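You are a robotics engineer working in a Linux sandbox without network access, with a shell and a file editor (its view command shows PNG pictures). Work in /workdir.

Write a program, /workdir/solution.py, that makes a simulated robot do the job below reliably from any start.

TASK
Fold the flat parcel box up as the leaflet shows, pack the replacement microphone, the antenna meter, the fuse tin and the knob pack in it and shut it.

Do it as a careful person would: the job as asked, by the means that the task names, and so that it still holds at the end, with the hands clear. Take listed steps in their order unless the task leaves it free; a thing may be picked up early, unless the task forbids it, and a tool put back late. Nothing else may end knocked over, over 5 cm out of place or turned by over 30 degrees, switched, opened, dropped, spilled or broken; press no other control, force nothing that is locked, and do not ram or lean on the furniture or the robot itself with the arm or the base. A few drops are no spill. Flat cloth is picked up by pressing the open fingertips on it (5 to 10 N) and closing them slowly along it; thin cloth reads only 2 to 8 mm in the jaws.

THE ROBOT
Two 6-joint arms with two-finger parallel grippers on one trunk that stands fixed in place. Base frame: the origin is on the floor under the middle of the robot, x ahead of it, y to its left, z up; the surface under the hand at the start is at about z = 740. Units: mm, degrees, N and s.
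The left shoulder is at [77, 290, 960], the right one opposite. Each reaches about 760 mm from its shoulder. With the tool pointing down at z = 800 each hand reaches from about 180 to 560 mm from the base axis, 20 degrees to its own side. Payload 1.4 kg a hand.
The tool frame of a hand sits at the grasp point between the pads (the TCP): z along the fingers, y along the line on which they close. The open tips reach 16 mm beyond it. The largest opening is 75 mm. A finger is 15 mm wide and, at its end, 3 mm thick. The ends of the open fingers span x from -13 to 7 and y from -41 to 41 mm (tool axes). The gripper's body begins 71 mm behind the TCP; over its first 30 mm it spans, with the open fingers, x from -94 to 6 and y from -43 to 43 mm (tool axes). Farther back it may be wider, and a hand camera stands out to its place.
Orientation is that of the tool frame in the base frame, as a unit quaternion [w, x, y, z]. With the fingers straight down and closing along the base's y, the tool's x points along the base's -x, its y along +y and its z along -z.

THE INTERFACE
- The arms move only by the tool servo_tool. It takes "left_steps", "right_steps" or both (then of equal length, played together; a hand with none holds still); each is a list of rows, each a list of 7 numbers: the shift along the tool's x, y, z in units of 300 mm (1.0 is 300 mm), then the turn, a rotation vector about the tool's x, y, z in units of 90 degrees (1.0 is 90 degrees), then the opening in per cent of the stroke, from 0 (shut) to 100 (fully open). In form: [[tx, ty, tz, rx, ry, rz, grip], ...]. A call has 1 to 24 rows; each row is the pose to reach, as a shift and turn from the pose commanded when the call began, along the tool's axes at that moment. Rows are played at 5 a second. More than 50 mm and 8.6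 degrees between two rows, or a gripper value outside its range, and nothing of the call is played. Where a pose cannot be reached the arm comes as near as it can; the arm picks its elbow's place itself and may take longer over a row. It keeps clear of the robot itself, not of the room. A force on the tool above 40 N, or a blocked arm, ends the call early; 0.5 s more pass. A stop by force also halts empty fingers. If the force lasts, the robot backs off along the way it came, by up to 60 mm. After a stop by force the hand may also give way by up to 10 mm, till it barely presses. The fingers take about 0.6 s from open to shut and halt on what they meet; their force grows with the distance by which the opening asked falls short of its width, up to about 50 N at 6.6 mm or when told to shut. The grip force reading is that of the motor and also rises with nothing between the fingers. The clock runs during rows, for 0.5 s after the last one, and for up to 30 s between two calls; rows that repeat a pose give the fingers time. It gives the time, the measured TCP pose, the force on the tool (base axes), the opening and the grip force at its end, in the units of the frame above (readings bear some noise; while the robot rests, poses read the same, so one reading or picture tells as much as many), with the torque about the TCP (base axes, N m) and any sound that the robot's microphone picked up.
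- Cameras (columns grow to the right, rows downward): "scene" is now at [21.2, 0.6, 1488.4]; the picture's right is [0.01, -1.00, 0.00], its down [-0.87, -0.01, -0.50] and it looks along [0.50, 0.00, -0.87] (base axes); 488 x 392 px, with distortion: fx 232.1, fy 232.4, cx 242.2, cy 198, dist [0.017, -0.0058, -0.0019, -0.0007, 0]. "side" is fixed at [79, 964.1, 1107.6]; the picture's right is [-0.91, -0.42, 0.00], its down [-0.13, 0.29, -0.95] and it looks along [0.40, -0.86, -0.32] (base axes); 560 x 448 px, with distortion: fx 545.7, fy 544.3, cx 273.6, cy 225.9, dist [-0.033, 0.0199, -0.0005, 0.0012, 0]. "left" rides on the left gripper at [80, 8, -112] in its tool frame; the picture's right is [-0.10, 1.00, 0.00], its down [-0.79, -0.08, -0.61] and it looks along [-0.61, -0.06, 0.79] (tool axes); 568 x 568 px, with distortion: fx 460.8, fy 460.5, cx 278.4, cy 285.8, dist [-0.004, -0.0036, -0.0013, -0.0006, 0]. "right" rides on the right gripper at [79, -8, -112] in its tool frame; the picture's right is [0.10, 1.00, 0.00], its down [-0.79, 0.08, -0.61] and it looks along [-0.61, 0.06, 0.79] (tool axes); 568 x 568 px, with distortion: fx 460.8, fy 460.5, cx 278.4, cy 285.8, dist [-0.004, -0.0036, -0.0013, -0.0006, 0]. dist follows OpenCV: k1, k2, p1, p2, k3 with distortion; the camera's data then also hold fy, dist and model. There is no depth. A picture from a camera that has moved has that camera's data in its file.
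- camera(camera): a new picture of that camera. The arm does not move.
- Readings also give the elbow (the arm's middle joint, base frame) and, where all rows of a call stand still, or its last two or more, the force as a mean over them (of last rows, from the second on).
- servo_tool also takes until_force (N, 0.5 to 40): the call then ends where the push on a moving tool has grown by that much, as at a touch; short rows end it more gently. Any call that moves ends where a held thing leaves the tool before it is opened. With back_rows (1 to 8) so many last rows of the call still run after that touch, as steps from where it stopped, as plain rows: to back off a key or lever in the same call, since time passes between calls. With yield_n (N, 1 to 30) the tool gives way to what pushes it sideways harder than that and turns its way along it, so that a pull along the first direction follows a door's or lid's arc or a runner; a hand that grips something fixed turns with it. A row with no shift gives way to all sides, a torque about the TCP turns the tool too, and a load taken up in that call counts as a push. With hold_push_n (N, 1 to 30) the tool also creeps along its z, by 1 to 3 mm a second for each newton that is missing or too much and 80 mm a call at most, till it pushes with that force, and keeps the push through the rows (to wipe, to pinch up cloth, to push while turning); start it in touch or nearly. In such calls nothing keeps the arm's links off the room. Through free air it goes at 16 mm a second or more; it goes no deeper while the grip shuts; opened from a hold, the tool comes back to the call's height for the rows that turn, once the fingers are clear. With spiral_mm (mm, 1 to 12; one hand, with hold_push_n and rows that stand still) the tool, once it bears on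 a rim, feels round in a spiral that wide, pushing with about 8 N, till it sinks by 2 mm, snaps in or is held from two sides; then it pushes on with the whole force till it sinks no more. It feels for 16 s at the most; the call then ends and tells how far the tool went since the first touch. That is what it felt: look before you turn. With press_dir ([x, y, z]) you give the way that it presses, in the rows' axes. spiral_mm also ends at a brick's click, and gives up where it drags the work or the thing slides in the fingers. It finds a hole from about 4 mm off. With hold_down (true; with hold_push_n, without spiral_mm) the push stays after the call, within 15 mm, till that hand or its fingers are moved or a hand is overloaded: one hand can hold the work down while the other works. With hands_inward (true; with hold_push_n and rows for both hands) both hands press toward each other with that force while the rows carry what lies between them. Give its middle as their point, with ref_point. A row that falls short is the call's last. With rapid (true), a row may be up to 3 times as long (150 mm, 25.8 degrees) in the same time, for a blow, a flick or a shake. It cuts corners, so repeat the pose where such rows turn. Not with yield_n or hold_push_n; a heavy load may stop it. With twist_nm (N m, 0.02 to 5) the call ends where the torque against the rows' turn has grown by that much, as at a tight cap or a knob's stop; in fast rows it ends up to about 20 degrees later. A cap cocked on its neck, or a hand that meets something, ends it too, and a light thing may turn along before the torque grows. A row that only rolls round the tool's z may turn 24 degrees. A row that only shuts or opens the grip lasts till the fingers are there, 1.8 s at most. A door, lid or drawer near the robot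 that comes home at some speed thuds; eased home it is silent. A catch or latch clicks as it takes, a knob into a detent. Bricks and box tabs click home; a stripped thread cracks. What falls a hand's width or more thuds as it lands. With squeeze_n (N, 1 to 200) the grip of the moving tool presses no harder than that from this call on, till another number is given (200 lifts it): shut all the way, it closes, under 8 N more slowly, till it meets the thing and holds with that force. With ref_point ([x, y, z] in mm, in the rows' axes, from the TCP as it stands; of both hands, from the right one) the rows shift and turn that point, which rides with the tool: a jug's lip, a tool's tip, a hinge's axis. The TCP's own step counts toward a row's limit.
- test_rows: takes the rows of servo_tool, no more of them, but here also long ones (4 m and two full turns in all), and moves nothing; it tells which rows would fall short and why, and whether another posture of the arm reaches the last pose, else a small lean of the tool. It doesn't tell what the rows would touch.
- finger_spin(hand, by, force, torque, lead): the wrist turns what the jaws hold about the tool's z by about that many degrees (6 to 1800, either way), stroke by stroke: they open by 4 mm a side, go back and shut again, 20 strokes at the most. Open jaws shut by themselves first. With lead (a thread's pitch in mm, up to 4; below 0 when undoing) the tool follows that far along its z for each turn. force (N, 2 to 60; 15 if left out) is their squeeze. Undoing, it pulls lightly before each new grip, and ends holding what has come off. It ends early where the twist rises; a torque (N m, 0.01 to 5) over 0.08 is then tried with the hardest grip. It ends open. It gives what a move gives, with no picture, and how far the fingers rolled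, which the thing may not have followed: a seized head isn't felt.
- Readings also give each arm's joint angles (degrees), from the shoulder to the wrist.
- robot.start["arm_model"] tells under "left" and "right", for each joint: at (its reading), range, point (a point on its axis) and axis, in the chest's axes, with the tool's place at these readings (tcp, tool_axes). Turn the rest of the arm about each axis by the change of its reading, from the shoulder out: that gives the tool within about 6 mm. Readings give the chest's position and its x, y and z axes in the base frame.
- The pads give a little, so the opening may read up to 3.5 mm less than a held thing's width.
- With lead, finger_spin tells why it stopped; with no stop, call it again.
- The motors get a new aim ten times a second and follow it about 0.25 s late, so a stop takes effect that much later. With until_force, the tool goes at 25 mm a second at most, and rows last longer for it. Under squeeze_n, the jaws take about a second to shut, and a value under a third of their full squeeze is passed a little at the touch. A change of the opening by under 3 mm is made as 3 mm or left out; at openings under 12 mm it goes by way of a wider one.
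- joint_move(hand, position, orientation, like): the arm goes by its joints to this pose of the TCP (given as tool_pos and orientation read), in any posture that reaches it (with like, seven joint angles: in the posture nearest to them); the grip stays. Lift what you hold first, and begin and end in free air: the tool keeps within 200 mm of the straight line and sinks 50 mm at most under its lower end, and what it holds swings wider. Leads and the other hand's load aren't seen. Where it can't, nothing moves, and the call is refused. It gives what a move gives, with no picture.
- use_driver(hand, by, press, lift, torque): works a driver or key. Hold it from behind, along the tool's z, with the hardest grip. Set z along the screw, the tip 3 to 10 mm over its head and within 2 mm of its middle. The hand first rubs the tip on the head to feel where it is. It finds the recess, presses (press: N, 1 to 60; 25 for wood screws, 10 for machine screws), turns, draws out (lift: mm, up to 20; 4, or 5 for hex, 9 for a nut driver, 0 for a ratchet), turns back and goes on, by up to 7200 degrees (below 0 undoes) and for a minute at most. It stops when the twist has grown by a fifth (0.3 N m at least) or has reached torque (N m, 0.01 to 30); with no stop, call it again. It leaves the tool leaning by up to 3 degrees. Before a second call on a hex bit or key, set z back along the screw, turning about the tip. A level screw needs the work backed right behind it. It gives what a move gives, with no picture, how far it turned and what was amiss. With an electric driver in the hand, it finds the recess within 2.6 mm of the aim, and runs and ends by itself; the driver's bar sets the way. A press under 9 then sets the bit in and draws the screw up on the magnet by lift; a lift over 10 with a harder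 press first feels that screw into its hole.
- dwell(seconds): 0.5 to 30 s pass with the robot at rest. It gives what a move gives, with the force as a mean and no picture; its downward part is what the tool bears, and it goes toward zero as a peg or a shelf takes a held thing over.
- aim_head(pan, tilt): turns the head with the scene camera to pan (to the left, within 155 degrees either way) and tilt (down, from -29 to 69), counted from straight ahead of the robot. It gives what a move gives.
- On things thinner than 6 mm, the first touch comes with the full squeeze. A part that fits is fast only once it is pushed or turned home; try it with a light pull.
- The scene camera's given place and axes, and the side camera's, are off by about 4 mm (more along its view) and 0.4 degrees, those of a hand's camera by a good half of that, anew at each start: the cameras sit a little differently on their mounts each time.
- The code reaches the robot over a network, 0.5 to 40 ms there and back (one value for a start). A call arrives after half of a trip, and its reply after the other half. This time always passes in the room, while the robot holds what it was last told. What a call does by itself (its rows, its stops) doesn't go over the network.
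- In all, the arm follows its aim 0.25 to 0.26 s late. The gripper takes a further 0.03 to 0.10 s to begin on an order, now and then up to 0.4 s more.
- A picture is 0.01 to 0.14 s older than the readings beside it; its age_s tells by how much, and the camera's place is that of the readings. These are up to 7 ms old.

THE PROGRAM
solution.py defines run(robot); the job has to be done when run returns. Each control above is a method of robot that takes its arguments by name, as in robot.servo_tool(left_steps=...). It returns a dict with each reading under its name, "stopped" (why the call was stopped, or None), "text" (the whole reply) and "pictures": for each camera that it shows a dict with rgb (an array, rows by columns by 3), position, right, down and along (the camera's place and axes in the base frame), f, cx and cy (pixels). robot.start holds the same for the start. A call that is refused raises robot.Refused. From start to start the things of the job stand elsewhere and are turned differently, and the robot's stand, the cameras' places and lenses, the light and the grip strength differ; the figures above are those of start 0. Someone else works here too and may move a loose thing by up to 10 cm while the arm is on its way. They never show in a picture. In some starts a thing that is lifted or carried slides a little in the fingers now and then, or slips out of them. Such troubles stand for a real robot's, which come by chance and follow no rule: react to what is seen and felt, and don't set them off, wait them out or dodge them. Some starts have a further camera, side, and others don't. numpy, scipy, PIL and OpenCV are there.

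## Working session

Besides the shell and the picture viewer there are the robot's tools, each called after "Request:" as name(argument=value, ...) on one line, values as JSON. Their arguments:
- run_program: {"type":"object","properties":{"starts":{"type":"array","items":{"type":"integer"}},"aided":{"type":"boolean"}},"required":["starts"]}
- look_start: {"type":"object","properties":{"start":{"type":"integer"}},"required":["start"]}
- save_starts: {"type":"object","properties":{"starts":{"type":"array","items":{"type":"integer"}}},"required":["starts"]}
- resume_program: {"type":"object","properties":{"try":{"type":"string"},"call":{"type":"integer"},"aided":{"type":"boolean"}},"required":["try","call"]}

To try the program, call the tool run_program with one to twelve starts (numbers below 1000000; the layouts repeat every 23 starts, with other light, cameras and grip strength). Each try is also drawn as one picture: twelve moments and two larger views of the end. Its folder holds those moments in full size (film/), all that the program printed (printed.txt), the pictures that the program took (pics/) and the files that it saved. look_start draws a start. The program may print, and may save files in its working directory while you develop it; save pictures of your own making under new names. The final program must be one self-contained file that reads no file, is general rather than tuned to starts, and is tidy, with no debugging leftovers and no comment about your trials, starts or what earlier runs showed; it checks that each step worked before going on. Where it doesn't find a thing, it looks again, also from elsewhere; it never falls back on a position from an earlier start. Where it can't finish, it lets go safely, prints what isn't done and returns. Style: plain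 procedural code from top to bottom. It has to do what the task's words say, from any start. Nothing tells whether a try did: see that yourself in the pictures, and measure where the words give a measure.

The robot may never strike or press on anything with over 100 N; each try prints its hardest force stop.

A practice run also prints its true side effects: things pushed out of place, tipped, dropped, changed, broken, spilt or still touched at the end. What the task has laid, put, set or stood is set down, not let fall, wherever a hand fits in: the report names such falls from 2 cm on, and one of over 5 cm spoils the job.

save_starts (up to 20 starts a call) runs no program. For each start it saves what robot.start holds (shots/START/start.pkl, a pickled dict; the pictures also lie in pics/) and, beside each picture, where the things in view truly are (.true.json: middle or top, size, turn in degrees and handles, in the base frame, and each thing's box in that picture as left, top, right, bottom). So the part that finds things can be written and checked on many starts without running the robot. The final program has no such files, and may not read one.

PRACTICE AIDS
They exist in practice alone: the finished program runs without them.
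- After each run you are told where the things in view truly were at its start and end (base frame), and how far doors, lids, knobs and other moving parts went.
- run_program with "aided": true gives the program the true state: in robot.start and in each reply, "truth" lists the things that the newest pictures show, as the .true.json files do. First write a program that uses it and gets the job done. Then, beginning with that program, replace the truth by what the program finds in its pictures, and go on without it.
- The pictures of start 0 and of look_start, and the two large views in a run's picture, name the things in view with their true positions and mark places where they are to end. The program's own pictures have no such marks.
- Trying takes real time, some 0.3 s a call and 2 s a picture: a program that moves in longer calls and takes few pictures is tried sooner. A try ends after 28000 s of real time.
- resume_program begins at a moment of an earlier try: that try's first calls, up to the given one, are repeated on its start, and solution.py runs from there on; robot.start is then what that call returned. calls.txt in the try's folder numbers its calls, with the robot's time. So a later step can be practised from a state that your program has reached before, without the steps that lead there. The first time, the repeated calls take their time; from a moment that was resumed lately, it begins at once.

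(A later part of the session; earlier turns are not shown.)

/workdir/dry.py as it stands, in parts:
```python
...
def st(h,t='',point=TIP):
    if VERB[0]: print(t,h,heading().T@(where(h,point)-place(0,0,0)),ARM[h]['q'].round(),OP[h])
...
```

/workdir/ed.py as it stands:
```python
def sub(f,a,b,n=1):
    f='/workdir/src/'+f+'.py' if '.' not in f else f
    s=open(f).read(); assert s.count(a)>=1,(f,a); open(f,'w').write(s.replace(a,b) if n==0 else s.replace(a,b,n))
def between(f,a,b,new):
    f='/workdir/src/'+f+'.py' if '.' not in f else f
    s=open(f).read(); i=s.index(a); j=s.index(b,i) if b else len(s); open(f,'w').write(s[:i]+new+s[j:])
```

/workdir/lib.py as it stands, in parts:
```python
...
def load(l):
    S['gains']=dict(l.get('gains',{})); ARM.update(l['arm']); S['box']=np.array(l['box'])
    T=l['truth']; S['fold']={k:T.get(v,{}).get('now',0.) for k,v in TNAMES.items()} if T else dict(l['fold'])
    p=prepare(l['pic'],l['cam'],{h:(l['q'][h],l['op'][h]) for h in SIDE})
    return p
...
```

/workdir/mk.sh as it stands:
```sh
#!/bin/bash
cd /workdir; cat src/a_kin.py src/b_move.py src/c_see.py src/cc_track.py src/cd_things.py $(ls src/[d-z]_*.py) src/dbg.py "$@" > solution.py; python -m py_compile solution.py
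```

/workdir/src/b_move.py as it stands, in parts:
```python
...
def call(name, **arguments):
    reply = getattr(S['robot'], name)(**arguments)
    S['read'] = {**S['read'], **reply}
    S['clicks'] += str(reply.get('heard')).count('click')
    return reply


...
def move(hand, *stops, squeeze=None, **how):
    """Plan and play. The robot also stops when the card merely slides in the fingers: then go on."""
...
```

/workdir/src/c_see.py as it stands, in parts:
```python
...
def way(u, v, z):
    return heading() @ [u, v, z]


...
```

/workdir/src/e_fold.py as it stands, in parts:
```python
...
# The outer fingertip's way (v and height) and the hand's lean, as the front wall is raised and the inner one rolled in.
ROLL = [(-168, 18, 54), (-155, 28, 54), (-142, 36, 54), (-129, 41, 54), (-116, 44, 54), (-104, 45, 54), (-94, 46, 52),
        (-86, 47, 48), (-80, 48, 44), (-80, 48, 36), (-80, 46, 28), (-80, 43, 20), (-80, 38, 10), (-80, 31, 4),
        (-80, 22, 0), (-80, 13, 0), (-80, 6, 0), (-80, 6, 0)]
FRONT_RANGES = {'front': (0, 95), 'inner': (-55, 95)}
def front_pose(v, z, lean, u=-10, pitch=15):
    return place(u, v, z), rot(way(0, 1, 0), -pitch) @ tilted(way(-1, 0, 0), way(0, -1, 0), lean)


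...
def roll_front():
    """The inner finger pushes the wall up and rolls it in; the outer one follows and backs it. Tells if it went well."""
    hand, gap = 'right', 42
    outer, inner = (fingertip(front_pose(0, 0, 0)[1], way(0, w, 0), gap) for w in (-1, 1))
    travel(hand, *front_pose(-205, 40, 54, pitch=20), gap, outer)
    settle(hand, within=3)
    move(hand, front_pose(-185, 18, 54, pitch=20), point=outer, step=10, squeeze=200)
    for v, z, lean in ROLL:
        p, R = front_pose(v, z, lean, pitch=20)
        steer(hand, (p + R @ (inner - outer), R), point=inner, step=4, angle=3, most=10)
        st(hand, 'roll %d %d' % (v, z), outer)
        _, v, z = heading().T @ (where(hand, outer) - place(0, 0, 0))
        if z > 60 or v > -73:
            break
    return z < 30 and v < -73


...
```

```bash
cd /workdir && python - <<'E'
from ed import *
sub('e_fold', "ROLL = [(-168, 18, 54), (-155, 28, 54), (-142, 36, 54), (-129, 41, 54), (-116, 44, 54), (-104, 45, 54), (-94, 46, 52),\n        (-86, 47, 48), (-80, 48, 44), (-80, 48, 36), (-80, 46, 28), (-80, 43, 20), (-80, 38, 10), (-80, 31, 4),\n        (-80, 22, 0), (-80, 13, 0), (-80, 6, 0), (-80, 6, 0)]",
"ROLL = [(-142, 33, 54), (-129, 38, 54), (-116, 41, 54), (-104, 43, 54), (-94, 45, 52), (-86, 46, 48), (-81, 47, 44),\n        (-81, 47, 36), (-81, 46, 28), (-81, 43, 20), (-81, 38, 10), (-81, 31, 4), (-81, 22, 0), (-81, 13, 0), (-81, 6, 0)]")
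sub('e_fold', '''    move(hand, front_pose(-185, 18, 54, pitch=20), point=outer, step=10, squeeze=200)
''', '''    move(hand, front_pose(-185, 13, 54, pitch=20), point=outer, step=10, squeeze=200)
    move(hand, front_pose(-106, 13, 54, pitch=20), point=outer, step=4, force=way(0, 2.3, 0))
    call('dwell', seconds=4)
    st(hand, 'raised', inner)
    move(hand, front_pose(-170, 15, 54, pitch=20), front_pose(-160, 28, 54, pitch=20), point=outer, step=8)
    st(hand, 'ready', outer)
''')
E
./mk.sh; python dry.py 3 2>&1 | tail -3; mkdir -p old/src_1045 && cp src/* old/src_1045/
```

```text
3 t=1252 calls=462 cpu=8  
```

Request:
run_program(starts=[0,1,2,3,4,5,6,7,14,16,18,21], aided=true)

```text
start 0: the program ran to its end; ended at 1478 s after 986 calls; force stops 0; side effects: none; picture: runs/060_start0/film.png
truly, at the start (base frame, mm): flat parcel box middle [438.0, 183.0, 741.0], turned 30.0 degrees; replacement microphone middle [305.0, -108.0, 752.0], turned 149.0 degrees; flat parcel box inside top [437.0, 184.0, 743.0], turned 30.0 degrees; antenna meter middle [409.0, -63.0, 751.0], turned -72.0 degrees; fuse tin middle [589.0, -46.0, 749.0], turned -28.0 degrees; knob pack middle [613.0, -221.0, 750.0], turned -177.0 degrees; flat parcel box left front ear middle [381.0, 28.0, 741.0], turned to -0.0 degrees (shut 90.0, open 0.0); flat parcel box left side middle [328.0, 119.0, 741.0], turned to 0.0 degrees (shut 90.0, open 0.0); flat parcel box left back ear middle [275.0, 210.0, 741.0], turned to 0.0 degrees (shut 90.0, open 0.0); flat parcel box back wall middle [383.0, 278.0, 741.0], turned to -0.0 degrees (shut 90.0, open 0.0); flat parcel box front wall middle [493.0, 88.0, 741.0], turned to -0.0 degrees (shut 90.0, open 0.0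); flat parcel box inner wall middle [527.0, 29.0, 741.0], turned to -0.0 degrees (shut 90.0, open 0.0); flat parcel box left lid wing middle [229.0, 313.0, 741.0], turned to 0.0 degrees (shut 90.0, open 0.0); flat parcel box wall top middle [510.0, 58.0, 741.0], turned to -0.0 degrees (shut 90.0, open 0.0); flat parcel box lid middle [331.0, 368.0, 741.0], turned to -0.0 degrees (shut 90.0, open 0.0); flat parcel box right side middle [548.0, 246.0, 741.0], turned to -0.0 degrees (shut 90.0, open 0.0)
truly, at the end (base frame, mm): flat parcel box middle [399.0, 67.0, 741.0], turned 4.0 degrees; flat parcel box back wall middle [393.0, 146.0, 772.0], turned to 89.8 degrees (shut 90.0, open 0.0); flat parcel box left lid wing middle [306.0, 61.0, 780.0], turned to 88.2 degrees (shut 90.0, open 0.0); flat parcel box lid middle [399.0, 72.0, 803.0], turned to 89.9 degrees (shut 90.0, open 0.0); flat parcel box left side middle [302.0, 60.0, 772.0], turned to 89.2 degrees (shut 90.0, open 0.0)
truly, parts that move: flat parcel box left front ear turns from 90 (shut) to 0 (open) degrees: -0 at the start, -13.1 to 151.2 on the way, 89.6 at the end; flat parcel box left side turns from 90 (shut) to 0 (open) degrees: 0 at the start, 0 to 142.5 on the way, 89.2 at the end; flat parcel box left back ear turns from 90 (shut) to 0 (open) degrees: 0 at the start, -13.3 to 151.6 on the way, 89.6 at the end; flat parcel box back wall turns from 90 (shut) to 0 (open) degrees: -0 at the start, -1.6 to 90.4 on the way, 89.8 at the end; flat parcel box front wall turns from 90 (shut) to 0 (open) degrees: -0 at the start, -1.9 to 90.6 on the way, 89.6 at the end; flat parcel box inner wall turns from 90 (shut) to 0 (open) degrees: -0 at the start, -0.2 to 109.5 on the way, 94.6 at the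 end; flat parcel box left lid wing turns from 90 (shut) to 0 (open) degrees: 0 at the start, 0 to 153.1 on the way, 88.2 at the end; flat parcel box wall top turns from 90 (shut) to 0 (open) degrees: -0 at the start, -0.2 to 100.4 on the way, 84.7 at the end
DONE t 1478.2 calls 986

start 1: the program ran to its end; ended at 1424 s after 939 calls; force stops 0; side effects: none; picture: runs/060_start1/film.png
truly, at the start (base frame, mm): flat parcel box middle [451.0, 212.0, 741.0], turned 4.0 degrees; replacement microphone middle [436.0, -262.0, 752.0], turned 78.0 degrees; flat parcel box inside top [451.0, 214.0, 743.0], turned 4.0 degrees; antenna meter middle [297.0, -62.0, 751.0], turned -165.0 degrees; fuse tin middle [442.0, -186.0, 749.0], turned -76.0 degrees; knob pack middle [541.0, -87.0, 750.0], turned 36.0 degrees; flat parcel box left front ear middle [332.0, 99.0, 741.0], turned to -0.0 degrees (shut 90.0, open 0.0); flat parcel box left side middle [324.0, 204.0, 741.0], turned to 0.0 degrees (shut 90.0, open 0.0); flat parcel box front wall middle [459.0, 103.0, 741.0], turned to -0.0 degrees (shut 90.0, open 0.0); flat parcel box wall top middle [461.0, 69.0, 741.0], turned to -0.0 degrees (shut 90.0, open 0.0); flat parcel box inner wall middle [463.0, 36.0, 741.0], turned to -0.0 degrees (shut 90.0, open 0.0); flat parcel box left back ear middle [317.0, 309.0, 741.0], turned to 0.0 degrees (shut 90.0, open 0.0); flat parcel box back wall middle [444.0, 322.0, 741.0], turned to -0.0 degrees (shut 90.0, open 0.0); flat parcel box right front ear middle [585.0, 116.0, 741.0], turned to -0.0 degrees (shut 90.0, open 0.0); flat parcel box right side middle [578.0, 221.0, 741.0], turned to -0.0 degrees (shut 90.0, open 0.0); flat parcel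 box left lid wing middle [321.0, 422.0, 741.0], turned to 0.0 degrees (shut 90.0, open 0.0)
truly, at the end (base frame, mm): flat parcel box back wall middle [381.0, 147.0, 772.0], turned to 87.9 degrees (shut 90.0, open 0.0); flat parcel box left lid wing middle [294.0, 64.0, 779.0], turned to 88.6 degrees (shut 90.0, open 0.0); flat parcel box lid middle [386.0, 74.0, 803.0], turned to 92.0 degrees (shut 90.0, open 0.0); flat parcel box left side middle [290.0, 60.0, 772.0], turned to 89.3 degrees (shut 90.0, open 0.0)
truly, parts that move: flat parcel box left front ear turns from 90 (shut) to 0 (open) degrees: -0 at the start, -16.7 to 151.4 on the way, 89.6 at the end; flat parcel box left side turns from 90 (shut) to 0 (open) degrees: 0 at the start, 0 to 143.8 on the way, 89.3 at the end; flat parcel box front wall turns from 90 (shut) to 0 (open) degrees: -0 at the start, -0.9 to 90.6 on the way, 89.5 at the end; flat parcel box wall top turns from 90 (shut) to 0 (open) degrees: -0 at the start, -0.3 to 106.6 on the way, 86.6 at the end; flat parcel box inner wall turns from 90 (shut) to 0 (open) degrees: -0 at the start, -0.1 to 111.6 on the way, 92.7 at the end; flat parcel box left back ear turns from 90 (shut) to 0 (open) degrees: 0 at the start, -16.9 to 151 on the way, 89.5 at the end; flat parcel box back wall turns from 90 (shut) to 0 (open) degrees: -0 at the start, -1.6 to 90.4 on the way, 87.9 at the end; flat parcel box right front ear turns from 90 (shut) to 0 (open) degrees: -0 at the start, -14.1 to 151.6 on the way, 89.6 at the end
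DONE t 1424.2 calls 939

start 2: the program ran to its end; ended at 1309 s after 840 calls; force stops 0; side effects: none; picture: runs/060_start2/film.png
truly, at the start (base frame, mm): flat parcel box middle [496.0, 167.0, 741.0], turned 7.0 degrees; replacement microphone middle [370.0, -126.0, 752.0], turned 67.0 degrees; flat parcel box inside top [496.0, 169.0, 743.0], turned 7.0 degrees; antenna meter middle [444.0, -260.0, 751.0], turned -22.0 degrees; fuse tin middle [599.0, -144.0, 749.0], turned 44.0 degrees; knob pack middle [346.0, -238.0, 750.0], turned 154.0 degrees; flat parcel box left front ear middle [382.0, 48.0, 741.0], turned to -0.0 degrees (shut 90.0, open 0.0); flat parcel box left side middle [370.0, 152.0, 741.0], turned to 0.0 degrees (shut 90.0, open 0.0); flat parcel box left back ear middle [357.0, 257.0, 741.0], turned to 0.0 degrees (shut 90.0, open 0.0); flat parcel box front wall middle [509.0, 58.0, 741.0], turned to -0.0 degrees (shut 90.0, open 0.0); flat parcel box wall top middle [513.0, 25.0, 741.0], turned to -0.0 degrees (shut 90.0, open 0.0); flat parcel box inner wall middle [517.0, -8.0, 741.0], turned to -0.0 degrees (shut 90.0, open 0.0); flat parcel box back wall middle [483.0, 276.0, 741.0], turned to -0.0 degrees (shut 90.0, open 0.0); flat parcel box left lid wing middle [356.0, 370.0, 741.0], turned to 0.0 degrees (shut 90.0, open 0.0); flat parcel box lid middle [470.0, 380.0, 741.0], turned to 0.0 degrees (shut 90.0, open 0.0); flat parcel box right front ear middle [635.0, 78.0, 741.0], turned to -0.0 degrees (shut 90.0, open 0.0)
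truly, at the end (base frame, mm): flat parcel box back wall middle [383.0, 145.0, 772.0], turned to 89.9 degrees (shut 90.0, open 0.0); flat parcel box left lid wing middle [298.0, 60.0, 779.0], turned to 88.5 degrees (shut 90.0, open 0.0); flat parcel box lid middle [390.0, 72.0, 802.0], turned to 90.6 degrees (shut 90.0, open 0.0); flat parcel box left side middle [294.0, 58.0, 772.0], turned to 89.3 degrees (shut 90.0, open 0.0)
truly, parts that move: flat parcel box left front ear turns from 90 (shut) to 0 (open) degrees: -0 at the start, -16.5 to 151.4 on the way, 89.6 at the end; flat parcel box left side turns from 90 (shut) to 0 (open) degrees: 0 at the start, 0 to 143.7 on the way, 89.3 at the end; flat parcel box left back ear turns from 90 (shut) to 0 (open) degrees: 0 at the start, -16.7 to 151.1 on the way, 89.6 at the end; flat parcel box front wall turns from 90 (shut) to 0 (open) degrees: -0 at the start, -1.6 to 90.6 on the way, 89.6 at the end; flat parcel box wall top turns from 90 (shut) to 0 (open) degrees: -0 at the start, -0.2 to 98.2 on the way, 82.8 at the end; flat parcel box inner wall turns from 90 (shut) to 0 (open) degrees: -0 at the start, -0 to 110.2 on the way, 96.5 at the end; flat parcel box back wall turns from 90 (shut) to 0 (open) degrees: -0 at the start, -1.7 to 90.4 on the way, 89.9 at the end; flat parcel box left lid wing turns from 90 (shut) to 0 (open) degrees: 0 at the start, -0.6 to 153.4 on the way, 88.5 at the end
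DONE t 1308.9 calls 840

start 3: the program ran to its end; ended at 1615 s after 1089 calls; force stops 0; side effects: none; picture: runs/060_start3/film.png
truly, at the start (base frame, mm): flat parcel box middle [463.0, 265.0, 741.0], turned 30.0 degrees; replacement microphone middle [578.0, -190.0, 752.0], turned -159.0 degrees; flat parcel box inside top [462.0, 266.0, 743.0], turned 30.0 degrees; antenna meter middle [294.0, 49.0, 751.0], turned -95.0 degrees; fuse tin middle [435.0, -74.0, 749.0], turned -24.0 degrees; knob pack middle [554.0, -66.0, 750.0], turned -92.0 degrees; flat parcel box left side middle [353.0, 202.0, 741.0], turned to 0.0 degrees (shut 90.0, open 0.0); flat parcel box left back ear middle [301.0, 293.0, 741.0], turned to 0.0 degrees (shut 90.0, open 0.0); flat parcel box back wall middle [409.0, 360.0, 741.0], turned to -0.0 degrees (shut 90.0, open 0.0); flat parcel box left front ear middle [405.0, 110.0, 741.0], turned to -0.0 degrees (shut 90.0, open 0.0); flat parcel box front wall middle [518.0, 169.0, 741.0], turned to -0.0 degrees (shut 90.0, open 0.0); flat parcel box left lid wing middle [255.0, 397.0, 741.0], turned to 0.0 degrees (shut 90.0, open 0.0); flat parcel box lid middle [357.0, 451.0, 741.0], turned to -0.0 degrees (shut 90.0, open 0.0); flat parcel box wall top middle [534.0, 140.0, 741.0], turned to -0.0 degrees (shut 90.0, open 0.0); flat parcel box right side middle [574.0, 328.0, 741.0], turned to -0.0 degrees (shut 90.0, open 0.0); flat parcel box right back ear middle [522.0, 419.0, 741.0], turned to 0.0 degrees (shut 90.0, open 0.0)
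truly, at the end (base frame, mm): flat parcel box back wall middle [384.0, 140.0, 772.0], turned to 87.9 degrees (shut 90.0, open 0.0); flat parcel box left lid wing middle [297.0, 58.0, 779.0], turned to 88.8 degrees (shut 90.0, open 0.0)
truly, parts that move: flat parcel box left side turns from 90 (shut) to 0 (open) degrees: 0 at the start, 0 to 144.4 on the way, 89.3 at the end; flat parcel box left back ear turns from 90 (shut) to 0 (open) degrees: 0 at the start, -18.3 to 151 on the way, 89.6 at the end; flat parcel box back wall turns from 90 (shut) to 0 (open) degrees: -0 at the start, -1.6 to 90.4 on the way, 87.9 at the end; flat parcel box left front ear turns from 90 (shut) to 0 (open) degrees: -0 at the start, -18.1 to 150.8 on the way, 89.6 at the end; flat parcel box front wall turns from 90 (shut) to 0 (open) degrees: -0 at the start, -1.1 to 90.7 on the way, 89.6 at the end; flat parcel box left lid wing turns from 90 (shut) to 0 (open) degrees: 0 at the start, 0 to 153.7 on the way, 88.8 at the end; flat parcel box lid turns from 90 (shut) to 0 (open) degrees: -0 at the start, -0.4 to 92.5 on the way, 92.5 at the end; flat parcel box wall top turns from 90 (shut) to 0 (open) degrees: -0 at the start, -0.9 to 106.9 on the way, 84 at the end
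DONE t 1615.3 calls 1089

start 4: the program ran to its end; ended at 1305 s after 851 calls; force stops 1, the hardest at 40 N; side effects: none; picture: runs/060_start4/film.png
truly, at the start (base frame, mm): flat parcel box middle [407.0, 180.0, 741.0], turned -13.0 degrees; replacement microphone middle [300.0, -181.0, 752.0], turned -126.0 degrees; flat parcel box inside top [407.0, 182.0, 743.0], turned -13.0 degrees; antenna meter middle [312.0, -282.0, 751.0], turned 77.0 degrees; fuse tin middle [409.0, -209.0, 749.0], turned 101.0 degrees; knob pack middle [512.0, -138.0, 750.0], turned 149.0 degrees; flat parcel box left front ear middle [259.0, 106.0, 741.0], turned to -0.0 degrees (shut 90.0, open 0.0); flat parcel box left side middle [283.0, 208.0, 741.0], turned to 0.0 degrees (shut 90.0, open 0.0); flat parcel box front wall middle [382.0, 73.0, 741.0], turned to -0.0 degrees (shut 90.0, open 0.0); flat parcel box wall top middle [374.0, 40.0, 741.0], turned to -0.0 degrees (shut 90.0, open 0.0); flat parcel box inner wall middle [367.0, 7.0, 741.0], turned to -0.0 degrees (shut 90.0, open 0.0); flat parcel box left back ear middle [306.0, 311.0, 741.0], turned to 0.0 degrees (shut 90.0, open 0.0); flat parcel box back wall middle [431.0, 287.0, 741.0], turned to -0.0 degrees (shut 90.0, open 0.0); flat parcel box right front ear middle [507.0, 49.0, 741.0], turned to -0.0 degrees (shut 90.0, open 0.0); flat parcel box right side middle [530.0, 151.0, 741.0], turned to -0.0 degrees (shut 90.0, open 0.0); flat parcel box right back ear middle [554.0, 254.0, 741.0], turned to 0.0 degrees (shut 90.0, open 0.0)
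truly, at the end (base frame, mm): flat parcel box back wall middle [377.0, 148.0, 772.0], turned to 87.9 degrees (shut 90.0, open 0.0); flat parcel box left lid wing middle [292.0, 63.0, 780.0], turned to 88.2 degrees (shut 90.0, open 0.0); flat parcel box lid middle [384.0, 75.0, 803.0], turned to 91.6 degrees (shut 90.0, open 0.0); flat parcel box left side middle [288.0, 59.0, 772.0], turned to 89.2 degrees (shut 90.0, open 0.0)
truly, parts that move: flat parcel box left front ear turns from 90 (shut) to 0 (open) degrees: -0 at the start, -17.7 to 151.7 on the way, 89.6 at the end; flat parcel box left side turns from 90 (shut) to 0 (open) degrees: 0 at the start, 0 to 144.3 on the way, 89.2 at the end; flat parcel box front wall turns from 90 (shut) to 0 (open) degrees: -0 at the start, -2.3 to 90.7 on the way, 89.6 at the end; flat parcel box wall top turns from 90 (shut) to 0 (open) degrees: -0 at the start, -0.7 to 101.5 on the way, 85.5 at the end; flat parcel box inner wall turns from 90 (shut) to 0 (open) degrees: -0 at the start, -0.7 to 109.4 on the way, 93.8 at the end; flat parcel box left back ear turns from 90 (shut) to 0 (open) degrees: 0 at the start, -17.9 to 150.9 on the way, 89.5 at the end; flat parcel box back wall turns from 90 (shut) to 0 (open) degrees: -0 at the start, -1.3 to 90.4 on the way, 87.9 at the end; flat parcel box right front ear turns from 90 (shut) to 0 (open) degrees: -0 at the start, -19.1 to 148.3 on the way, 89.6 at the end
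DONE t 1304.6 calls 851

start 5: the program ran to its end; ended at 1446 s after 945 calls; force stops 1, the hardest at 40 N; side effects: none; picture: runs/060_start5/film.png
truly, at the start (base frame, mm): flat parcel box middle [450.0, 123.0, 741.0], turned 3.0 degrees; replacement microphone middle [465.0, -310.0, 752.0], turned 28.0 degrees; flat parcel box inside top [450.0, 125.0, 743.0], turned 3.0 degrees; antenna meter middle [358.0, -221.0, 751.0], turned 165.0 degrees; fuse tin middle [505.0, -173.0, 749.0], turned -74.0 degrees; knob pack middle [313.0, -108.0, 750.0], turned 176.0 degrees; flat parcel box left front ear middle [328.0, 12.0, 741.0], turned to -0.0 degrees (shut 90.0, open 0.0); flat parcel box left side middle [323.0, 117.0, 741.0], turned to 0.0 degrees (shut 90.0, open 0.0); flat parcel box left back ear middle [319.0, 222.0, 741.0], turned to 0.0 degrees (shut 90.0, open 0.0); flat parcel box front wall middle [456.0, 14.0, 741.0], turned to -0.0 degrees (shut 90.0, open 0.0); flat parcel box wall top middle [457.0, -20.0, 741.0], turned to -0.0 degrees (shut 90.0, open 0.0); flat parcel box inner wall middle [459.0, -54.0, 741.0], turned to -0.0 degrees (shut 90.0, open 0.0); flat parcel box back wall middle [445.0, 233.0, 741.0], turned to -0.0 degrees (shut 90.0, open 0.0); flat parcel box left lid wing middle [325.0, 336.0, 741.0], turned to 0.0 degrees (shut 90.0, open 0.0); flat parcel box right front ear middle [582.0, 24.0, 741.0], turned to -0.0 degrees (shut 90.0, open 0.0); flat parcel box right side middle [577.0, 129.0, 741.0], turned to -0.0 degrees (shut 90.0, open 0.0)
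truly, at the end (base frame, mm): flat parcel box back wall middle [376.0, 145.0, 772.0], turned to 89.9 degrees (shut 90.0, open 0.0); flat parcel box left lid wing middle [291.0, 59.0, 779.0], turned to 88.7 degrees (shut 90.0, open 0.0); flat parcel box lid middle [383.0, 71.0, 802.0], turned to 90.1 degrees (shut 90.0, open 0.0); flat parcel box left side middle [287.0, 57.0, 772.0], turned to 89.2 degrees (shut 90.0, open 0.0)
truly, parts that move: flat parcel box left front ear turns from 90 (shut) to 0 (open) degrees: -0 at the start, -16.2 to 151.7 on the way, 89.6 at the end; flat parcel box left side turns from 90 (shut) to 0 (open) degrees: 0 at the start, 0 to 143.7 on the way, 89.2 at the end; flat parcel box left back ear turns from 90 (shut) to 0 (open) degrees: 0 at the start, -16.5 to 150.8 on the way, 89.6 at the end; flat parcel box front wall turns from 90 (shut) to 0 (open) degrees: -0 at the start, -1.9 to 90.6 on the way, 89.6 at the end; flat parcel box wall top turns from 90 (shut) to 0 (open) degrees: -0 at the start, -0.2 to 104.4 on the way, 81.6 at the end; flat parcel box inner wall turns from 90 (shut) to 0 (open) degrees: -0 at the start, -0.1 to 109.9 on the way, 97.6 at the end; flat parcel box back wall turns from 90 (shut) to 0 (open) degrees: -0 at the start, -1.6 to 90.4 on the way, 89.9 at the end; flat parcel box left lid wing turns from 90 (shut) to 0 (open) degrees: 0 at the start, 0 to 153.4 on the way, 88.7 at the end
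DONE t 1445.8 calls 945

start 6: the program ran to its end; ended at 1445 s after 942 calls; force stops 0; side effects: none; picture: runs/060_start6/film.png
truly, at the start (base frame, mm): flat parcel box middle [345.0, 142.0, 741.0], turned 35.0 degrees; replacement microphone middle [289.0, -78.0, 752.0], turned -84.0 degrees; flat parcel box inside top [344.0, 143.0, 743.0], turned 35.0 degrees; antenna meter middle [350.0, -187.0, 751.0], turned 59.0 degrees; fuse tin middle [517.0, -87.0, 749.0], turned 25.0 degrees; knob pack middle [634.0, -25.0, 750.0], turned -70.0 degrees; flat parcel box left front ear middle [302.0, -17.0, 741.0], turned to -0.0 degrees (shut 90.0, open 0.0); flat parcel box left side middle [241.0, 68.0, 741.0], turned to 0.0 degrees (shut 90.0, open 0.0); flat parcel box back wall middle [281.0, 231.0, 741.0], turned to -0.0 degrees (shut 90.0, open 0.0); flat parcel box left back ear middle [180.0, 155.0, 741.0], turned to 0.0 degrees (shut 90.0, open 0.0); flat parcel box front wall middle [408.0, 52.0, 741.0], turned to -0.0 degrees (shut 90.0, open 0.0); flat parcel box inner wall middle [447.0, -3.0, 741.0], turned to -0.0 degrees (shut 90.0, open 0.0); flat parcel box wall top middle [428.0, 24.0, 741.0], turned to -0.0 degrees (shut 90.0, open 0.0); flat parcel box right side middle [449.0, 215.0, 741.0], turned to -0.0 degrees (shut 90.0, open 0.0); flat parcel box right back ear middle [388.0, 301.0, 741.0], turned to 0.0 degrees (shut 90.0, open 0.0); flat parcel box lid middle [221.0, 317.0, 741.0], turned to 0.0 degrees (shut 90.0, open 0.0)
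truly, at the end (base frame, mm): flat parcel box left lid wing middle [292.0, 63.0, 777.0], turned to 88.5 degrees (shut 90.0, open 0.0); flat parcel box lid middle [384.0, 73.0, 801.0], turned to 93.3 degrees (shut 90.0, open 0.0); flat parcel box left side middle [288.0, 58.0, 772.0], turned to 89.5 degrees (shut 90.0, open 0.0)
truly, parts that move: flat parcel box left front ear turns from 90 (shut) to 0 (open) degrees: -0 at the start, -15.9 to 151.1 on the way, 89.6 at the end; flat parcel box left side turns from 90 (shut) to 0 (open) degrees: 0 at the start, 0 to 143.6 on the way, 89.5 at the end; flat parcel box back wall turns from 90 (shut) to 0 (open) degrees: -0 at the start, -1.5 to 90.4 on the way, 88.1 at the end; flat parcel box left back ear turns from 90 (shut) to 0 (open) degrees: 0 at the start, -16.2 to 151 on the way, 89.5 at the end; flat parcel box front wall turns from 90 (shut) to 0 (open) degrees: -0 at the start, -0.8 to 90.6 on the way, 89.6 at the end; flat parcel box inner wall turns from 90 (shut) to 0 (open) degrees: -0 at the start, -0.1 to 109.6 on the way, 95.8 at the end; flat parcel box wall top turns from 90 (shut) to 0 (open) degrees: -0 at the start, -0.2 to 98.2 on the way, 83.5 at the end; flat parcel box right side turns from 90 (shut) to 0 (open) degrees: -0 at the start, -0 to 145.2 on the way, 88.9 at the end
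DONE t 1444.6 calls 942

start 7: the program ran to its end; ended at 1377 s after 901 calls; force stops 0; side effects: none; picture: runs/060_start7/film.png
truly, at the start (base frame, mm): flat parcel box middle [440.0, 136.0, 741.0], turned 7.0 degrees; replacement microphone middle [419.0, -250.0, 752.0], turned -96.0 degrees; flat parcel box inside top [440.0, 138.0, 743.0], turned 7.0 degrees; antenna meter middle [541.0, -155.0, 751.0], turned 112.0 degrees; fuse tin middle [448.0, -146.0, 749.0], turned 87.0 degrees; knob pack middle [325.0, -83.0, 750.0], turned -172.0 degrees; flat parcel box left side middle [314.0, 121.0, 741.0], turned to 0.0 degrees (shut 90.0, open 0.0); flat parcel box left front ear middle [326.0, 17.0, 741.0], turned to -0.0 degrees (shut 90.0, open 0.0); flat parcel box left back ear middle [302.0, 226.0, 741.0], turned to 0.0 degrees (shut 90.0, open 0.0); flat parcel box inner wall middle [461.0, -40.0, 741.0], turned to -0.0 degrees (shut 90.0, open 0.0); flat parcel box front wall middle [453.0, 27.0, 741.0], turned to -0.0 degrees (shut 90.0, open 0.0); flat parcel box back wall middle [427.0, 245.0, 741.0], turned to -0.0 degrees (shut 90.0, open 0.0); flat parcel box wall top middle [457.0, -7.0, 741.0], turned to -0.0 degrees (shut 90.0, open 0.0); flat parcel box left lid wing middle [300.0, 339.0, 741.0], turned to 0.0 degrees (shut 90.0, open 0.0); flat parcel box right side middle [566.0, 151.0, 741.0], turned to -0.0 degrees (shut 90.0, open 0.0); flat parcel box lid middle [415.0, 349.0, 741.0], turned to 0.0 degrees (shut 90.0, open 0.0)
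truly, at the end (base frame, mm): flat parcel box middle [392.0, 67.0, 741.0], turned 4.0 degrees; flat parcel box back wall middle [386.0, 146.0, 772.0], turned to 90.2 degrees (shut 90.0, open 0.0); flat parcel box left lid wing middle [300.0, 61.0, 777.0], turned to 88.3 degrees (shut 90.0, open 0.0); flat parcel box left side middle [296.0, 59.0, 772.0], turned to 89.4 degrees (shut 90.0, open 0.0); flat parcel box lid middle [392.0, 71.0, 801.0], turned to 91.1 degrees (shut 90.0, open 0.0)
truly, parts that move: flat parcel box left side turns from 90 (shut) to 0 (open) degrees: 0 at the start, 0 to 143.8 on the way, 89.4 at the end; flat parcel box left front ear turns from 90 (shut) to 0 (open) degrees: -0 at the start, -16.7 to 151.6 on the way, 89.6 at the end; flat parcel box left back ear turns from 90 (shut) to 0 (open) degrees: 0 at the start, -17 to 151 on the way, 89.8 at the end; flat parcel box inner wall turns from 90 (shut) to 0 (open) degrees: -0 at the start, -0.1 to 109.9 on the way, 97.2 at the end; flat parcel box front wall turns from 90 (shut) to 0 (open) degrees: -0 at the start, -1.8 to 90.6 on the way, 89.6 at the end; flat parcel box back wall turns from 90 (shut) to 0 (open) degrees: -0 at the start, -1.6 to 90.4 on the way, 90.2 at the end; flat parcel box wall top turns from 90 (shut) to 0 (open) degrees: -0 at the start, -0.2 to 98.3 on the way, 82 at the end; flat parcel box left lid wing turns from 90 (shut) to 0 (open) degrees: 0 at the start, 0 to 152.9 on the way, 88.3 at the end
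DONE t 1377.2 calls 901

start 14: the program ran to its end; ended at 1738 s after 1177 calls; force stops 0; side effects: none; picture: runs/060_start14/film.png
truly, at the start (base frame, mm): flat parcel box middle [488.0, 291.0, 741.0], turned 19.0 degrees; replacement microphone middle [410.0, -54.0, 752.0], turned 62.0 degrees; flat parcel box inside top [488.0, 293.0, 743.0], turned 19.0 degrees; antenna meter middle [684.0, -102.0, 751.0], turned 68.0 degrees; fuse tin middle [649.0, 29.0, 749.0], turned -142.0 degrees; knob pack middle [546.0, 7.0, 750.0], turned -72.0 degrees; flat parcel box left side middle [368.0, 250.0, 741.0], turned to 0.0 degrees (shut 90.0, open 0.0); flat parcel box left front ear middle [402.0, 150.0, 741.0], turned to -0.0 degrees (shut 90.0, open 0.0); flat parcel box left back ear middle [334.0, 349.0, 741.0], turned to 0.0 degrees (shut 90.0, open 0.0); flat parcel box front wall middle [524.0, 187.0, 741.0], turned to -0.0 degrees (shut 90.0, open 0.0); flat parcel box back wall middle [453.0, 395.0, 741.0], turned to -0.0 degrees (shut 90.0, open 0.0); flat parcel box wall top middle [535.0, 155.0, 741.0], turned to -0.0 degrees (shut 90.0, open 0.0); flat parcel box left lid wing middle [308.0, 460.0, 741.0], turned to 0.0 degrees (shut 90.0, open 0.0); flat parcel box inner wall middle [546.0, 124.0, 741.0], turned to -0.0 degrees (shut 90.0, open 0.0); flat parcel box lid middle [419.0, 494.0, 741.0], turned to 0.0 degrees (shut 90.0, open 0.0); flat parcel box right side middle [609.0, 332.0, 741.0], turned to -0.0 degrees (shut 90.0, open 0.0)
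truly, at the end (base frame, mm): flat parcel box middle [393.0, 70.0, 741.0], turned 4.0 degrees; replacement microphone middle [353.0, 41.0, 755.0], turned 95.0 degrees; flat parcel box inside top [393.0, 72.0, 743.0], turned 4.0 degrees; antenna meter middle [433.0, 105.0, 754.0], turned 94.0 degrees; fuse tin middle [610.0, -16.0, 759.0], turned 149.0 degrees; knob pack middle [441.0, 52.0, 753.0], turned -87.0 degrees; flat parcel box lid flap middle [376.0, 291.0, 904.0], turned to 58.6 degrees (shut 90.0, open 0.0); flat parcel box left lid wing middle [288.0, 229.0, 841.0], turned to 88.5 degrees (shut 90.0, open 0.0); flat parcel box lid middle [379.0, 252.0, 823.0], turned to 26.4 degrees (shut 90.0, open 0.0); flat parcel box right lid wing middle [472.0, 244.0, 841.0], turned to 89.0 degrees (shut 90.0, open 0.0); flat parcel box back wall middle [385.0, 177.0, 754.0], turned to 23.6 degrees (shut 90.0, open 0.0); flat parcel box left back ear middle [320.0, 142.0, 772.0], turned to 87.2 degrees (shut 90.0, open 0.0); flat parcel box right back ear middle [454.0, 152.0, 772.0], turned to 87.5 degrees (shut 90.0, open 0.0); flat parcel box left side middle [296.0, 62.0, 772.0], turned to 89.1 degrees (shut 90.0, open 0.0)
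truly, parts that move: flat parcel box left side turns from 90 (shut) to 0 (open) degrees: 0 at the start, 0 to 142.3 on the way, 89.1 at the end; flat parcel box left front ear turns from 90 (shut) to 0 (open) degrees: -0 at the start, -12.6 to 151 on the way, 89.6 at the end; flat parcel box left back ear turns from 90 (shut) to 0 (open) degrees: 0 at the start, -12.8 to 151.2 on the way, 87.2 at the end; flat parcel box front wall turns from 90 (shut) to 0 (open) degrees: -0 at the start, -1.1 to 90.7 on the way, 89.5 at the end; flat parcel box back wall turns from 90 (shut) to 0 (open) degrees: -0 at the start, -1.8 to 43.8 on the way, 23.6 at the end; flat parcel box wall top turns from 90 (shut) to 0 (open) degrees: -0 at the start, -0.2 to 105.3 on the way, 86.9 at the end; flat parcel box left lid wing turns from 90 (shut) to 0 (open) degrees: 0 at the start, 0 to 153.5 on the way, 88.5 at the end; flat parcel box inner wall turns from 90 (shut) to 0 (open) degrees: -0 at the start, -0.1 to 110.4 on the way, 92.4 at the end
FAILED in pack: GiveUp('not all the things could be packed') t 1737.5 calls 1177

start 16: the program ran to its end; ended at 1377 s after 890 calls; force stops 0; side effects: none; picture: runs/060_start16/film.png
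truly, at the start (base frame, mm): flat parcel box middle [411.0, 192.0, 741.0], turned -37.0 degrees; replacement microphone middle [301.0, -159.0, 752.0], turned -1.0 degrees; flat parcel box inside top [412.0, 194.0, 743.0], turned -37.0 degrees; antenna meter middle [329.0, -287.0, 751.0], turned -22.0 degrees; fuse tin middle [493.0, -176.0, 749.0], turned 46.0 degrees; knob pack middle [393.0, -62.0, 750.0], turned 59.0 degrees; flat parcel box front wall middle [345.0, 105.0, 741.0], turned to -0.0 degrees (shut 90.0, open 0.0); flat parcel box wall top middle [325.0, 78.0, 741.0], turned to -0.0 degrees (shut 90.0, open 0.0); flat parcel box inner wall middle [304.0, 51.0, 741.0], turned to -0.0 degrees (shut 90.0, open 0.0); flat parcel box left front ear middle [246.0, 185.0, 741.0], turned to -0.0 degrees (shut 90.0, open 0.0); flat parcel box left side middle [310.0, 269.0, 741.0], turned to -0.0 degrees (shut 90.0, open 0.0); flat parcel box right front ear middle [449.0, 32.0, 741.0], turned to -0.0 degrees (shut 90.0, open 0.0); flat parcel box right side middle [513.0, 116.0, 741.0], turned to -0.0 degrees (shut 90.0, open 0.0); flat parcel box back wall middle [477.0, 280.0, 741.0], turned to -0.0 degrees (shut 90.0, open 0.0); flat parcel box left back ear middle [373.0, 353.0, 741.0], turned to 0.0 degrees (shut 90.0, open 0.0); flat parcel box right back ear middle [576.0, 200.0, 741.0], turned to 0.0 degrees (shut 90.0, open 0.0)
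truly, at the end (base frame, mm): flat parcel box back wall middle [388.0, 147.0, 772.0], turned to 89.4 degrees (shut 90.0, open 0.0); flat parcel box left lid wing middle [303.0, 62.0, 779.0], turned to 88.6 degrees (shut 90.0, open 0.0); flat parcel box lid middle [395.0, 73.0, 803.0], turned to 90.6 degrees (shut 90.0, open 0.0); flat parcel box left side middle [299.0, 60.0, 772.0], turned to 89.2 degrees (shut 90.0, open 0.0)
truly, parts that move: flat parcel box front wall turns from 90 (shut) to 0 (open) degrees: -0 at the start, -3.3 to 90.7 on the way, 89.6 at the end; flat parcel box wall top turns from 90 (shut) to 0 (open) degrees: -0 at the start, -1.2 to 99.4 on the way, 84.3 at the end; flat parcel box inner wall turns from 90 (shut) to 0 (open) degrees: -0 at the start, -1 to 108.7 on the way, 95 at the end; flat parcel box left front ear turns from 90 (shut) to 0 (open) degrees: -0 at the start, -14.3 to 151.5 on the way, 89.6 at the end; flat parcel box left side turns from 90 (shut) to 0 (open) degrees: -0 at the start, -0 to 143.1 on the way, 89.2 at the end; flat parcel box right front ear turns from 90 (shut) to 0 (open) degrees: -0 at the start, -18.3 to 147.3 on the way, 89.6 at the end; flat parcel box right side turns from 90 (shut) to 0 (open) degrees: -0 at the start, -0 to 144.5 on the way, 89 at the end; flat parcel box back wall turns from 90 (shut) to 0 (open) degrees: -0 at the start, -1.6 to 90.4 on the way, 89.4 at the end
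DONE t 1377.2 calls 890

start 18: the program ran to its end; ended at 1605 s after 1051 calls; force stops 3, the hardest at 40 N; side effects: none; picture: runs/060_start18/film.png
truly, at the start (base frame, mm): flat parcel box middle [472.0, 345.0, 741.0], turned -17.0 degrees; replacement microphone middle [359.0, 34.0, 752.0], turned 15.0 degrees; flat parcel box inside top [472.0, 347.0, 743.0], turned -17.0 degrees; antenna meter middle [470.0, -102.0, 751.0], turned -54.0 degrees; fuse tin middle [608.0, 115.0, 749.0], turned 3.0 degrees; knob pack middle [456.0, 4.0, 750.0], turned -49.0 degrees; flat parcel box left front ear middle [320.0, 282.0, 742.0], turned to 0.0 degrees (shut 90.0, open 0.0); flat parcel box left side middle [350.0, 382.0, 742.0], turned to 0.0 degrees (shut 90.0, open 0.0); flat parcel box front wall middle [440.0, 240.0, 741.0], turned to -0.0 degrees (shut 90.0, open 0.0); flat parcel box wall top middle [430.0, 208.0, 741.0], turned to 0.0 degrees (shut 90.0, open 0.0); flat parcel box inner wall middle [420.0, 176.0, 741.0], turned to 0.0 degrees (shut 90.0, open 0.0); flat parcel box left back ear middle [381.0, 483.0, 742.0], turned to 0.0 degrees (shut 90.0, open 0.0); flat parcel box back wall middle [504.0, 450.0, 742.0], turned to 0.0 degrees (shut 90.0, open 0.0); flat parcel box right front ear middle [563.0, 208.0, 742.0], turned to 0.0 degrees (shut 90.0, open 0.0); flat parcel box right side middle [594.0, 308.0, 742.0], turned to 0.0 degrees (shut 90.0, open 0.0); flat parcel box left lid wing middle [425.0, 587.0, 742.0], turned to 0.0 degrees (shut 90.0, open 0.0)
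truly, at the end (base frame, mm): flat parcel box back wall middle [392.0, 148.0, 772.0], turned to 88.1 degrees (shut 90.0, open 0.0); flat parcel box left lid wing middle [307.0, 63.0, 779.0], turned to 88.3 degrees (shut 90.0, open 0.0); flat parcel box lid middle [399.0, 75.0, 802.0], turned to 92.0 degrees (shut 90.0, open 0.0); flat parcel box left side middle [303.0, 59.0, 772.0], turned to 89.3 degrees (shut 90.0, open 0.0)
truly, parts that move: flat parcel box left front ear turns from 90 (shut) to 0 (open) degrees: 0 at the start, -17 to 151.6 on the way, 89.6 at the end; flat parcel box left side turns from 90 (shut) to 0 (open) degrees: 0 at the start, 0 to 144 on the way, 89.3 at the end; flat parcel box front wall turns from 90 (shut) to 0 (open) degrees: -0 at the start, -1.8 to 90.7 on the way, 89.6 at the end; flat parcel box wall top turns from 90 (shut) to 0 (open) degrees: 0 at the start, -0.5 to 105.6 on the way, 84.8 at the end; flat parcel box inner wall turns from 90 (shut) to 0 (open) degrees: 0 at the start, -0.9 to 109.9 on the way, 94.5 at the end; flat parcel box left back ear turns from 90 (shut) to 0 (open) degrees: 0 at the start, -17.3 to 150.9 on the way, 89.5 at the end; flat parcel box back wall turns from 90 (shut) to 0 (open) degrees: 0 at the start, -1.8 to 90.4 on the way, 88.1 at the end; flat parcel box right front ear turns from 90 (shut) to 0 (open) degrees: 0 at the start, -14.8 to 150.7 on the way, 89.6 at the end
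DONE t 1604.9 calls 1051

start 21: the program ran to its end; ended at 1473 s after 977 calls; force stops 1, the hardest at 40 N; side effects: none; picture: runs/060_start21/film.png
truly, at the start (base frame, mm): flat parcel box middle [363.0, 289.0, 741.0], turned 24.0 degrees; replacement microphone middle [476.0, -76.0, 752.0], turned -19.0 degrees; flat parcel box inside top [363.0, 290.0, 743.0], turned 24.0 degrees; antenna meter middle [313.0, -100.0, 751.0], turned -84.0 degrees; fuse tin middle [411.0, 14.0, 749.0], turned -178.0 degrees; knob pack middle [494.0, -179.0, 750.0], turned -142.0 degrees; flat parcel box front wall middle [409.0, 189.0, 741.0], turned to -0.0 degrees (shut 90.0, open 0.0); flat parcel box left front ear middle [291.0, 141.0, 741.0], turned to -0.0 degrees (shut 90.0, open 0.0); flat parcel box wall top middle [423.0, 158.0, 741.0], turned to -0.0 degrees (shut 90.0, open 0.0); flat parcel box left side middle [248.0, 236.0, 741.0], turned to 0.0 degrees (shut 90.0, open 0.0); flat parcel box inner wall middle [437.0, 128.0, 741.0], turned to -0.0 degrees (shut 90.0, open 0.0); flat parcel box left back ear middle [204.0, 332.0, 741.0], turned to 0.0 degrees (shut 90.0, open 0.0); flat parcel box right front ear middle [522.0, 246.0, 741.0], turned to -0.0 degrees (shut 90.0, open 0.0); flat parcel box back wall middle [318.0, 389.0, 741.0], turned to -0.0 degrees (shut 90.0, open 0.0); flat parcel box right side middle [479.0, 341.0, 741.0], turned to -0.0 degrees (shut 90.0, open 0.0); flat parcel box right back ear middle [435.0, 437.0, 741.0], turned to 0.0 degrees (shut 90.0, open 0.0)
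truly, at the end (base frame, mm): flat parcel box back wall middle [383.0, 151.0, 772.0], turned to 87.9 degrees (shut 90.0, open 0.0); flat parcel box left lid wing middle [297.0, 67.0, 779.0], turned to 89.2 degrees (shut 90.0, open 0.0); flat parcel box lid middle [389.0, 78.0, 802.0], turned to 92.3 degrees (shut 90.0, open 0.0); flat parcel box left side middle [293.0, 63.0, 772.0], turned to 89.3 degrees (shut 90.0, open 0.0)
truly, parts that move: flat parcel box front wall turns from 90 (shut) to 0 (open) degrees: -0 at the start, -2.2 to 90.6 on the way, 89.6 at the end; flat parcel box left front ear turns from 90 (shut) to 0 (open) degrees: -0 at the start, -13.9 to 148.6 on the way, 89.6 at the end; flat parcel box wall top turns from 90 (shut) to 0 (open) degrees: -0 at the start, -2 to 100 on the way, 84.5 at the end; flat parcel box left side turns from 90 (shut) to 0 (open) degrees: 0 at the start, 0 to 142.8 on the way, 89.3 at the end; flat parcel box inner wall turns from 90 (shut) to 0 (open) degrees: -0 at the start, -1.5 to 109.4 on the way, 94.8 at the end; flat parcel box left back ear turns from 90 (shut) to 0 (open) degrees: 0 at the start, -14 to 151.5 on the way, 89.6 at the end; flat parcel box right front ear turns from 90 (shut) to 0 (open) degrees: -0 at the start, -19.1 to 151.5 on the way, 89.6 at the end; flat parcel box back wall turns from 90 (shut) to 0 (open) degrees: -0 at the start, -1.6 to 90.3 on the way, 87.9 at the end
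DONE t 1473.1 calls 977
```

```bash
cd /workdir && cat > ends.py <<'E'
import pickle, sys, glob, numpy as np, cv2
tiles=[]
for d in sorted(glob.glob('runs/%s_start*'%sys.argv[1]),key=lambda d:int(d.split('start')[1])):
    L=pickle.load(open(d+'/log.pkl','rb'))
    e=[x for x in L if x['cam']=='scene'][-1]; p=e['pic']; c=np.r_[e['box'][:2],770]-np.array(p['position'])
    x=p['cx']+p['f']*(c@p['right'])/(c@p['along']); y=p['cy']+p['f']*(c@p['down'])/(c@p['along'])
    im=cv2.getRectSubPix(np.ascontiguousarray(p['rgb']),(84,84),(float(x),float(y))); im=cv2.resize(im,None,fx=3.5,fy=3.5,interpolation=cv2.INTER_CUBIC)
    cv2.putText(im,d.split('start')[1],(5,20),0,.7,(255,0,0),2); tiles.append(im)
while len(tiles)%4: tiles.append(0*tiles[0])
cv2.imwrite('v/a.png',np.vstack([np.hstack(tiles[i:i+4]) for i in range(0,len(tiles),4)])[...,::-1])
E
python ends.py 060; for s in 0 1 2 3 4 5 6 7 14 16 18 21; do echo "== $s"; grep -h "NOTE\|travel\|NO FIT\|refused" runs/060_start$s/log.txt | grep -v "left the tool\|'click" | cut -c1-190; done
```

```text
== 0
   travel left wanted -1 got -4
== 1
== 2
== 3
== 4
  NOTE 460 stopped in row 2 (right hand): the force on the tool passed its limit at 40 N (the readings are from after the stop); the commanded pose is now the measured one []
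== 5
  NOTE 110 stopped in row 1 (left hand): the force on the tool passed its limit at 40 N (the readings are from after the stop); the commanded pose is now the measured one []
== 6
== 7
== 14
== 16
== 18
  NOTE 233 stopped in row 5 (left hand): the force on the tool passed its limit at 40 N (the readings are from after the stop); the commanded pose is now the measured one []
  NOTE 254 stopped in row 5 (left hand): the force on the tool passed its limit at 40 N (the readings are from after the stop); the commanded pose is now the measured one []
  NOTE 261 stopped in row 2 (left hand): the force on the tool passed its limit at 40 N (the readings are from after the stop); the commanded pose is now the measured one []
== 21
  NOTE 207 None [('right hand out of reach, approached as far as the arm can', 'row 4 (row 4: the arm would meet the other arm; short by 10.0 mm and 2.0 degrees)')]
  NOTE 542 stopped in row 1 (right hand): the force on the tool passed its limit at 40 N (the readings are from after the stop); the commanded pose is now the measured one []
```

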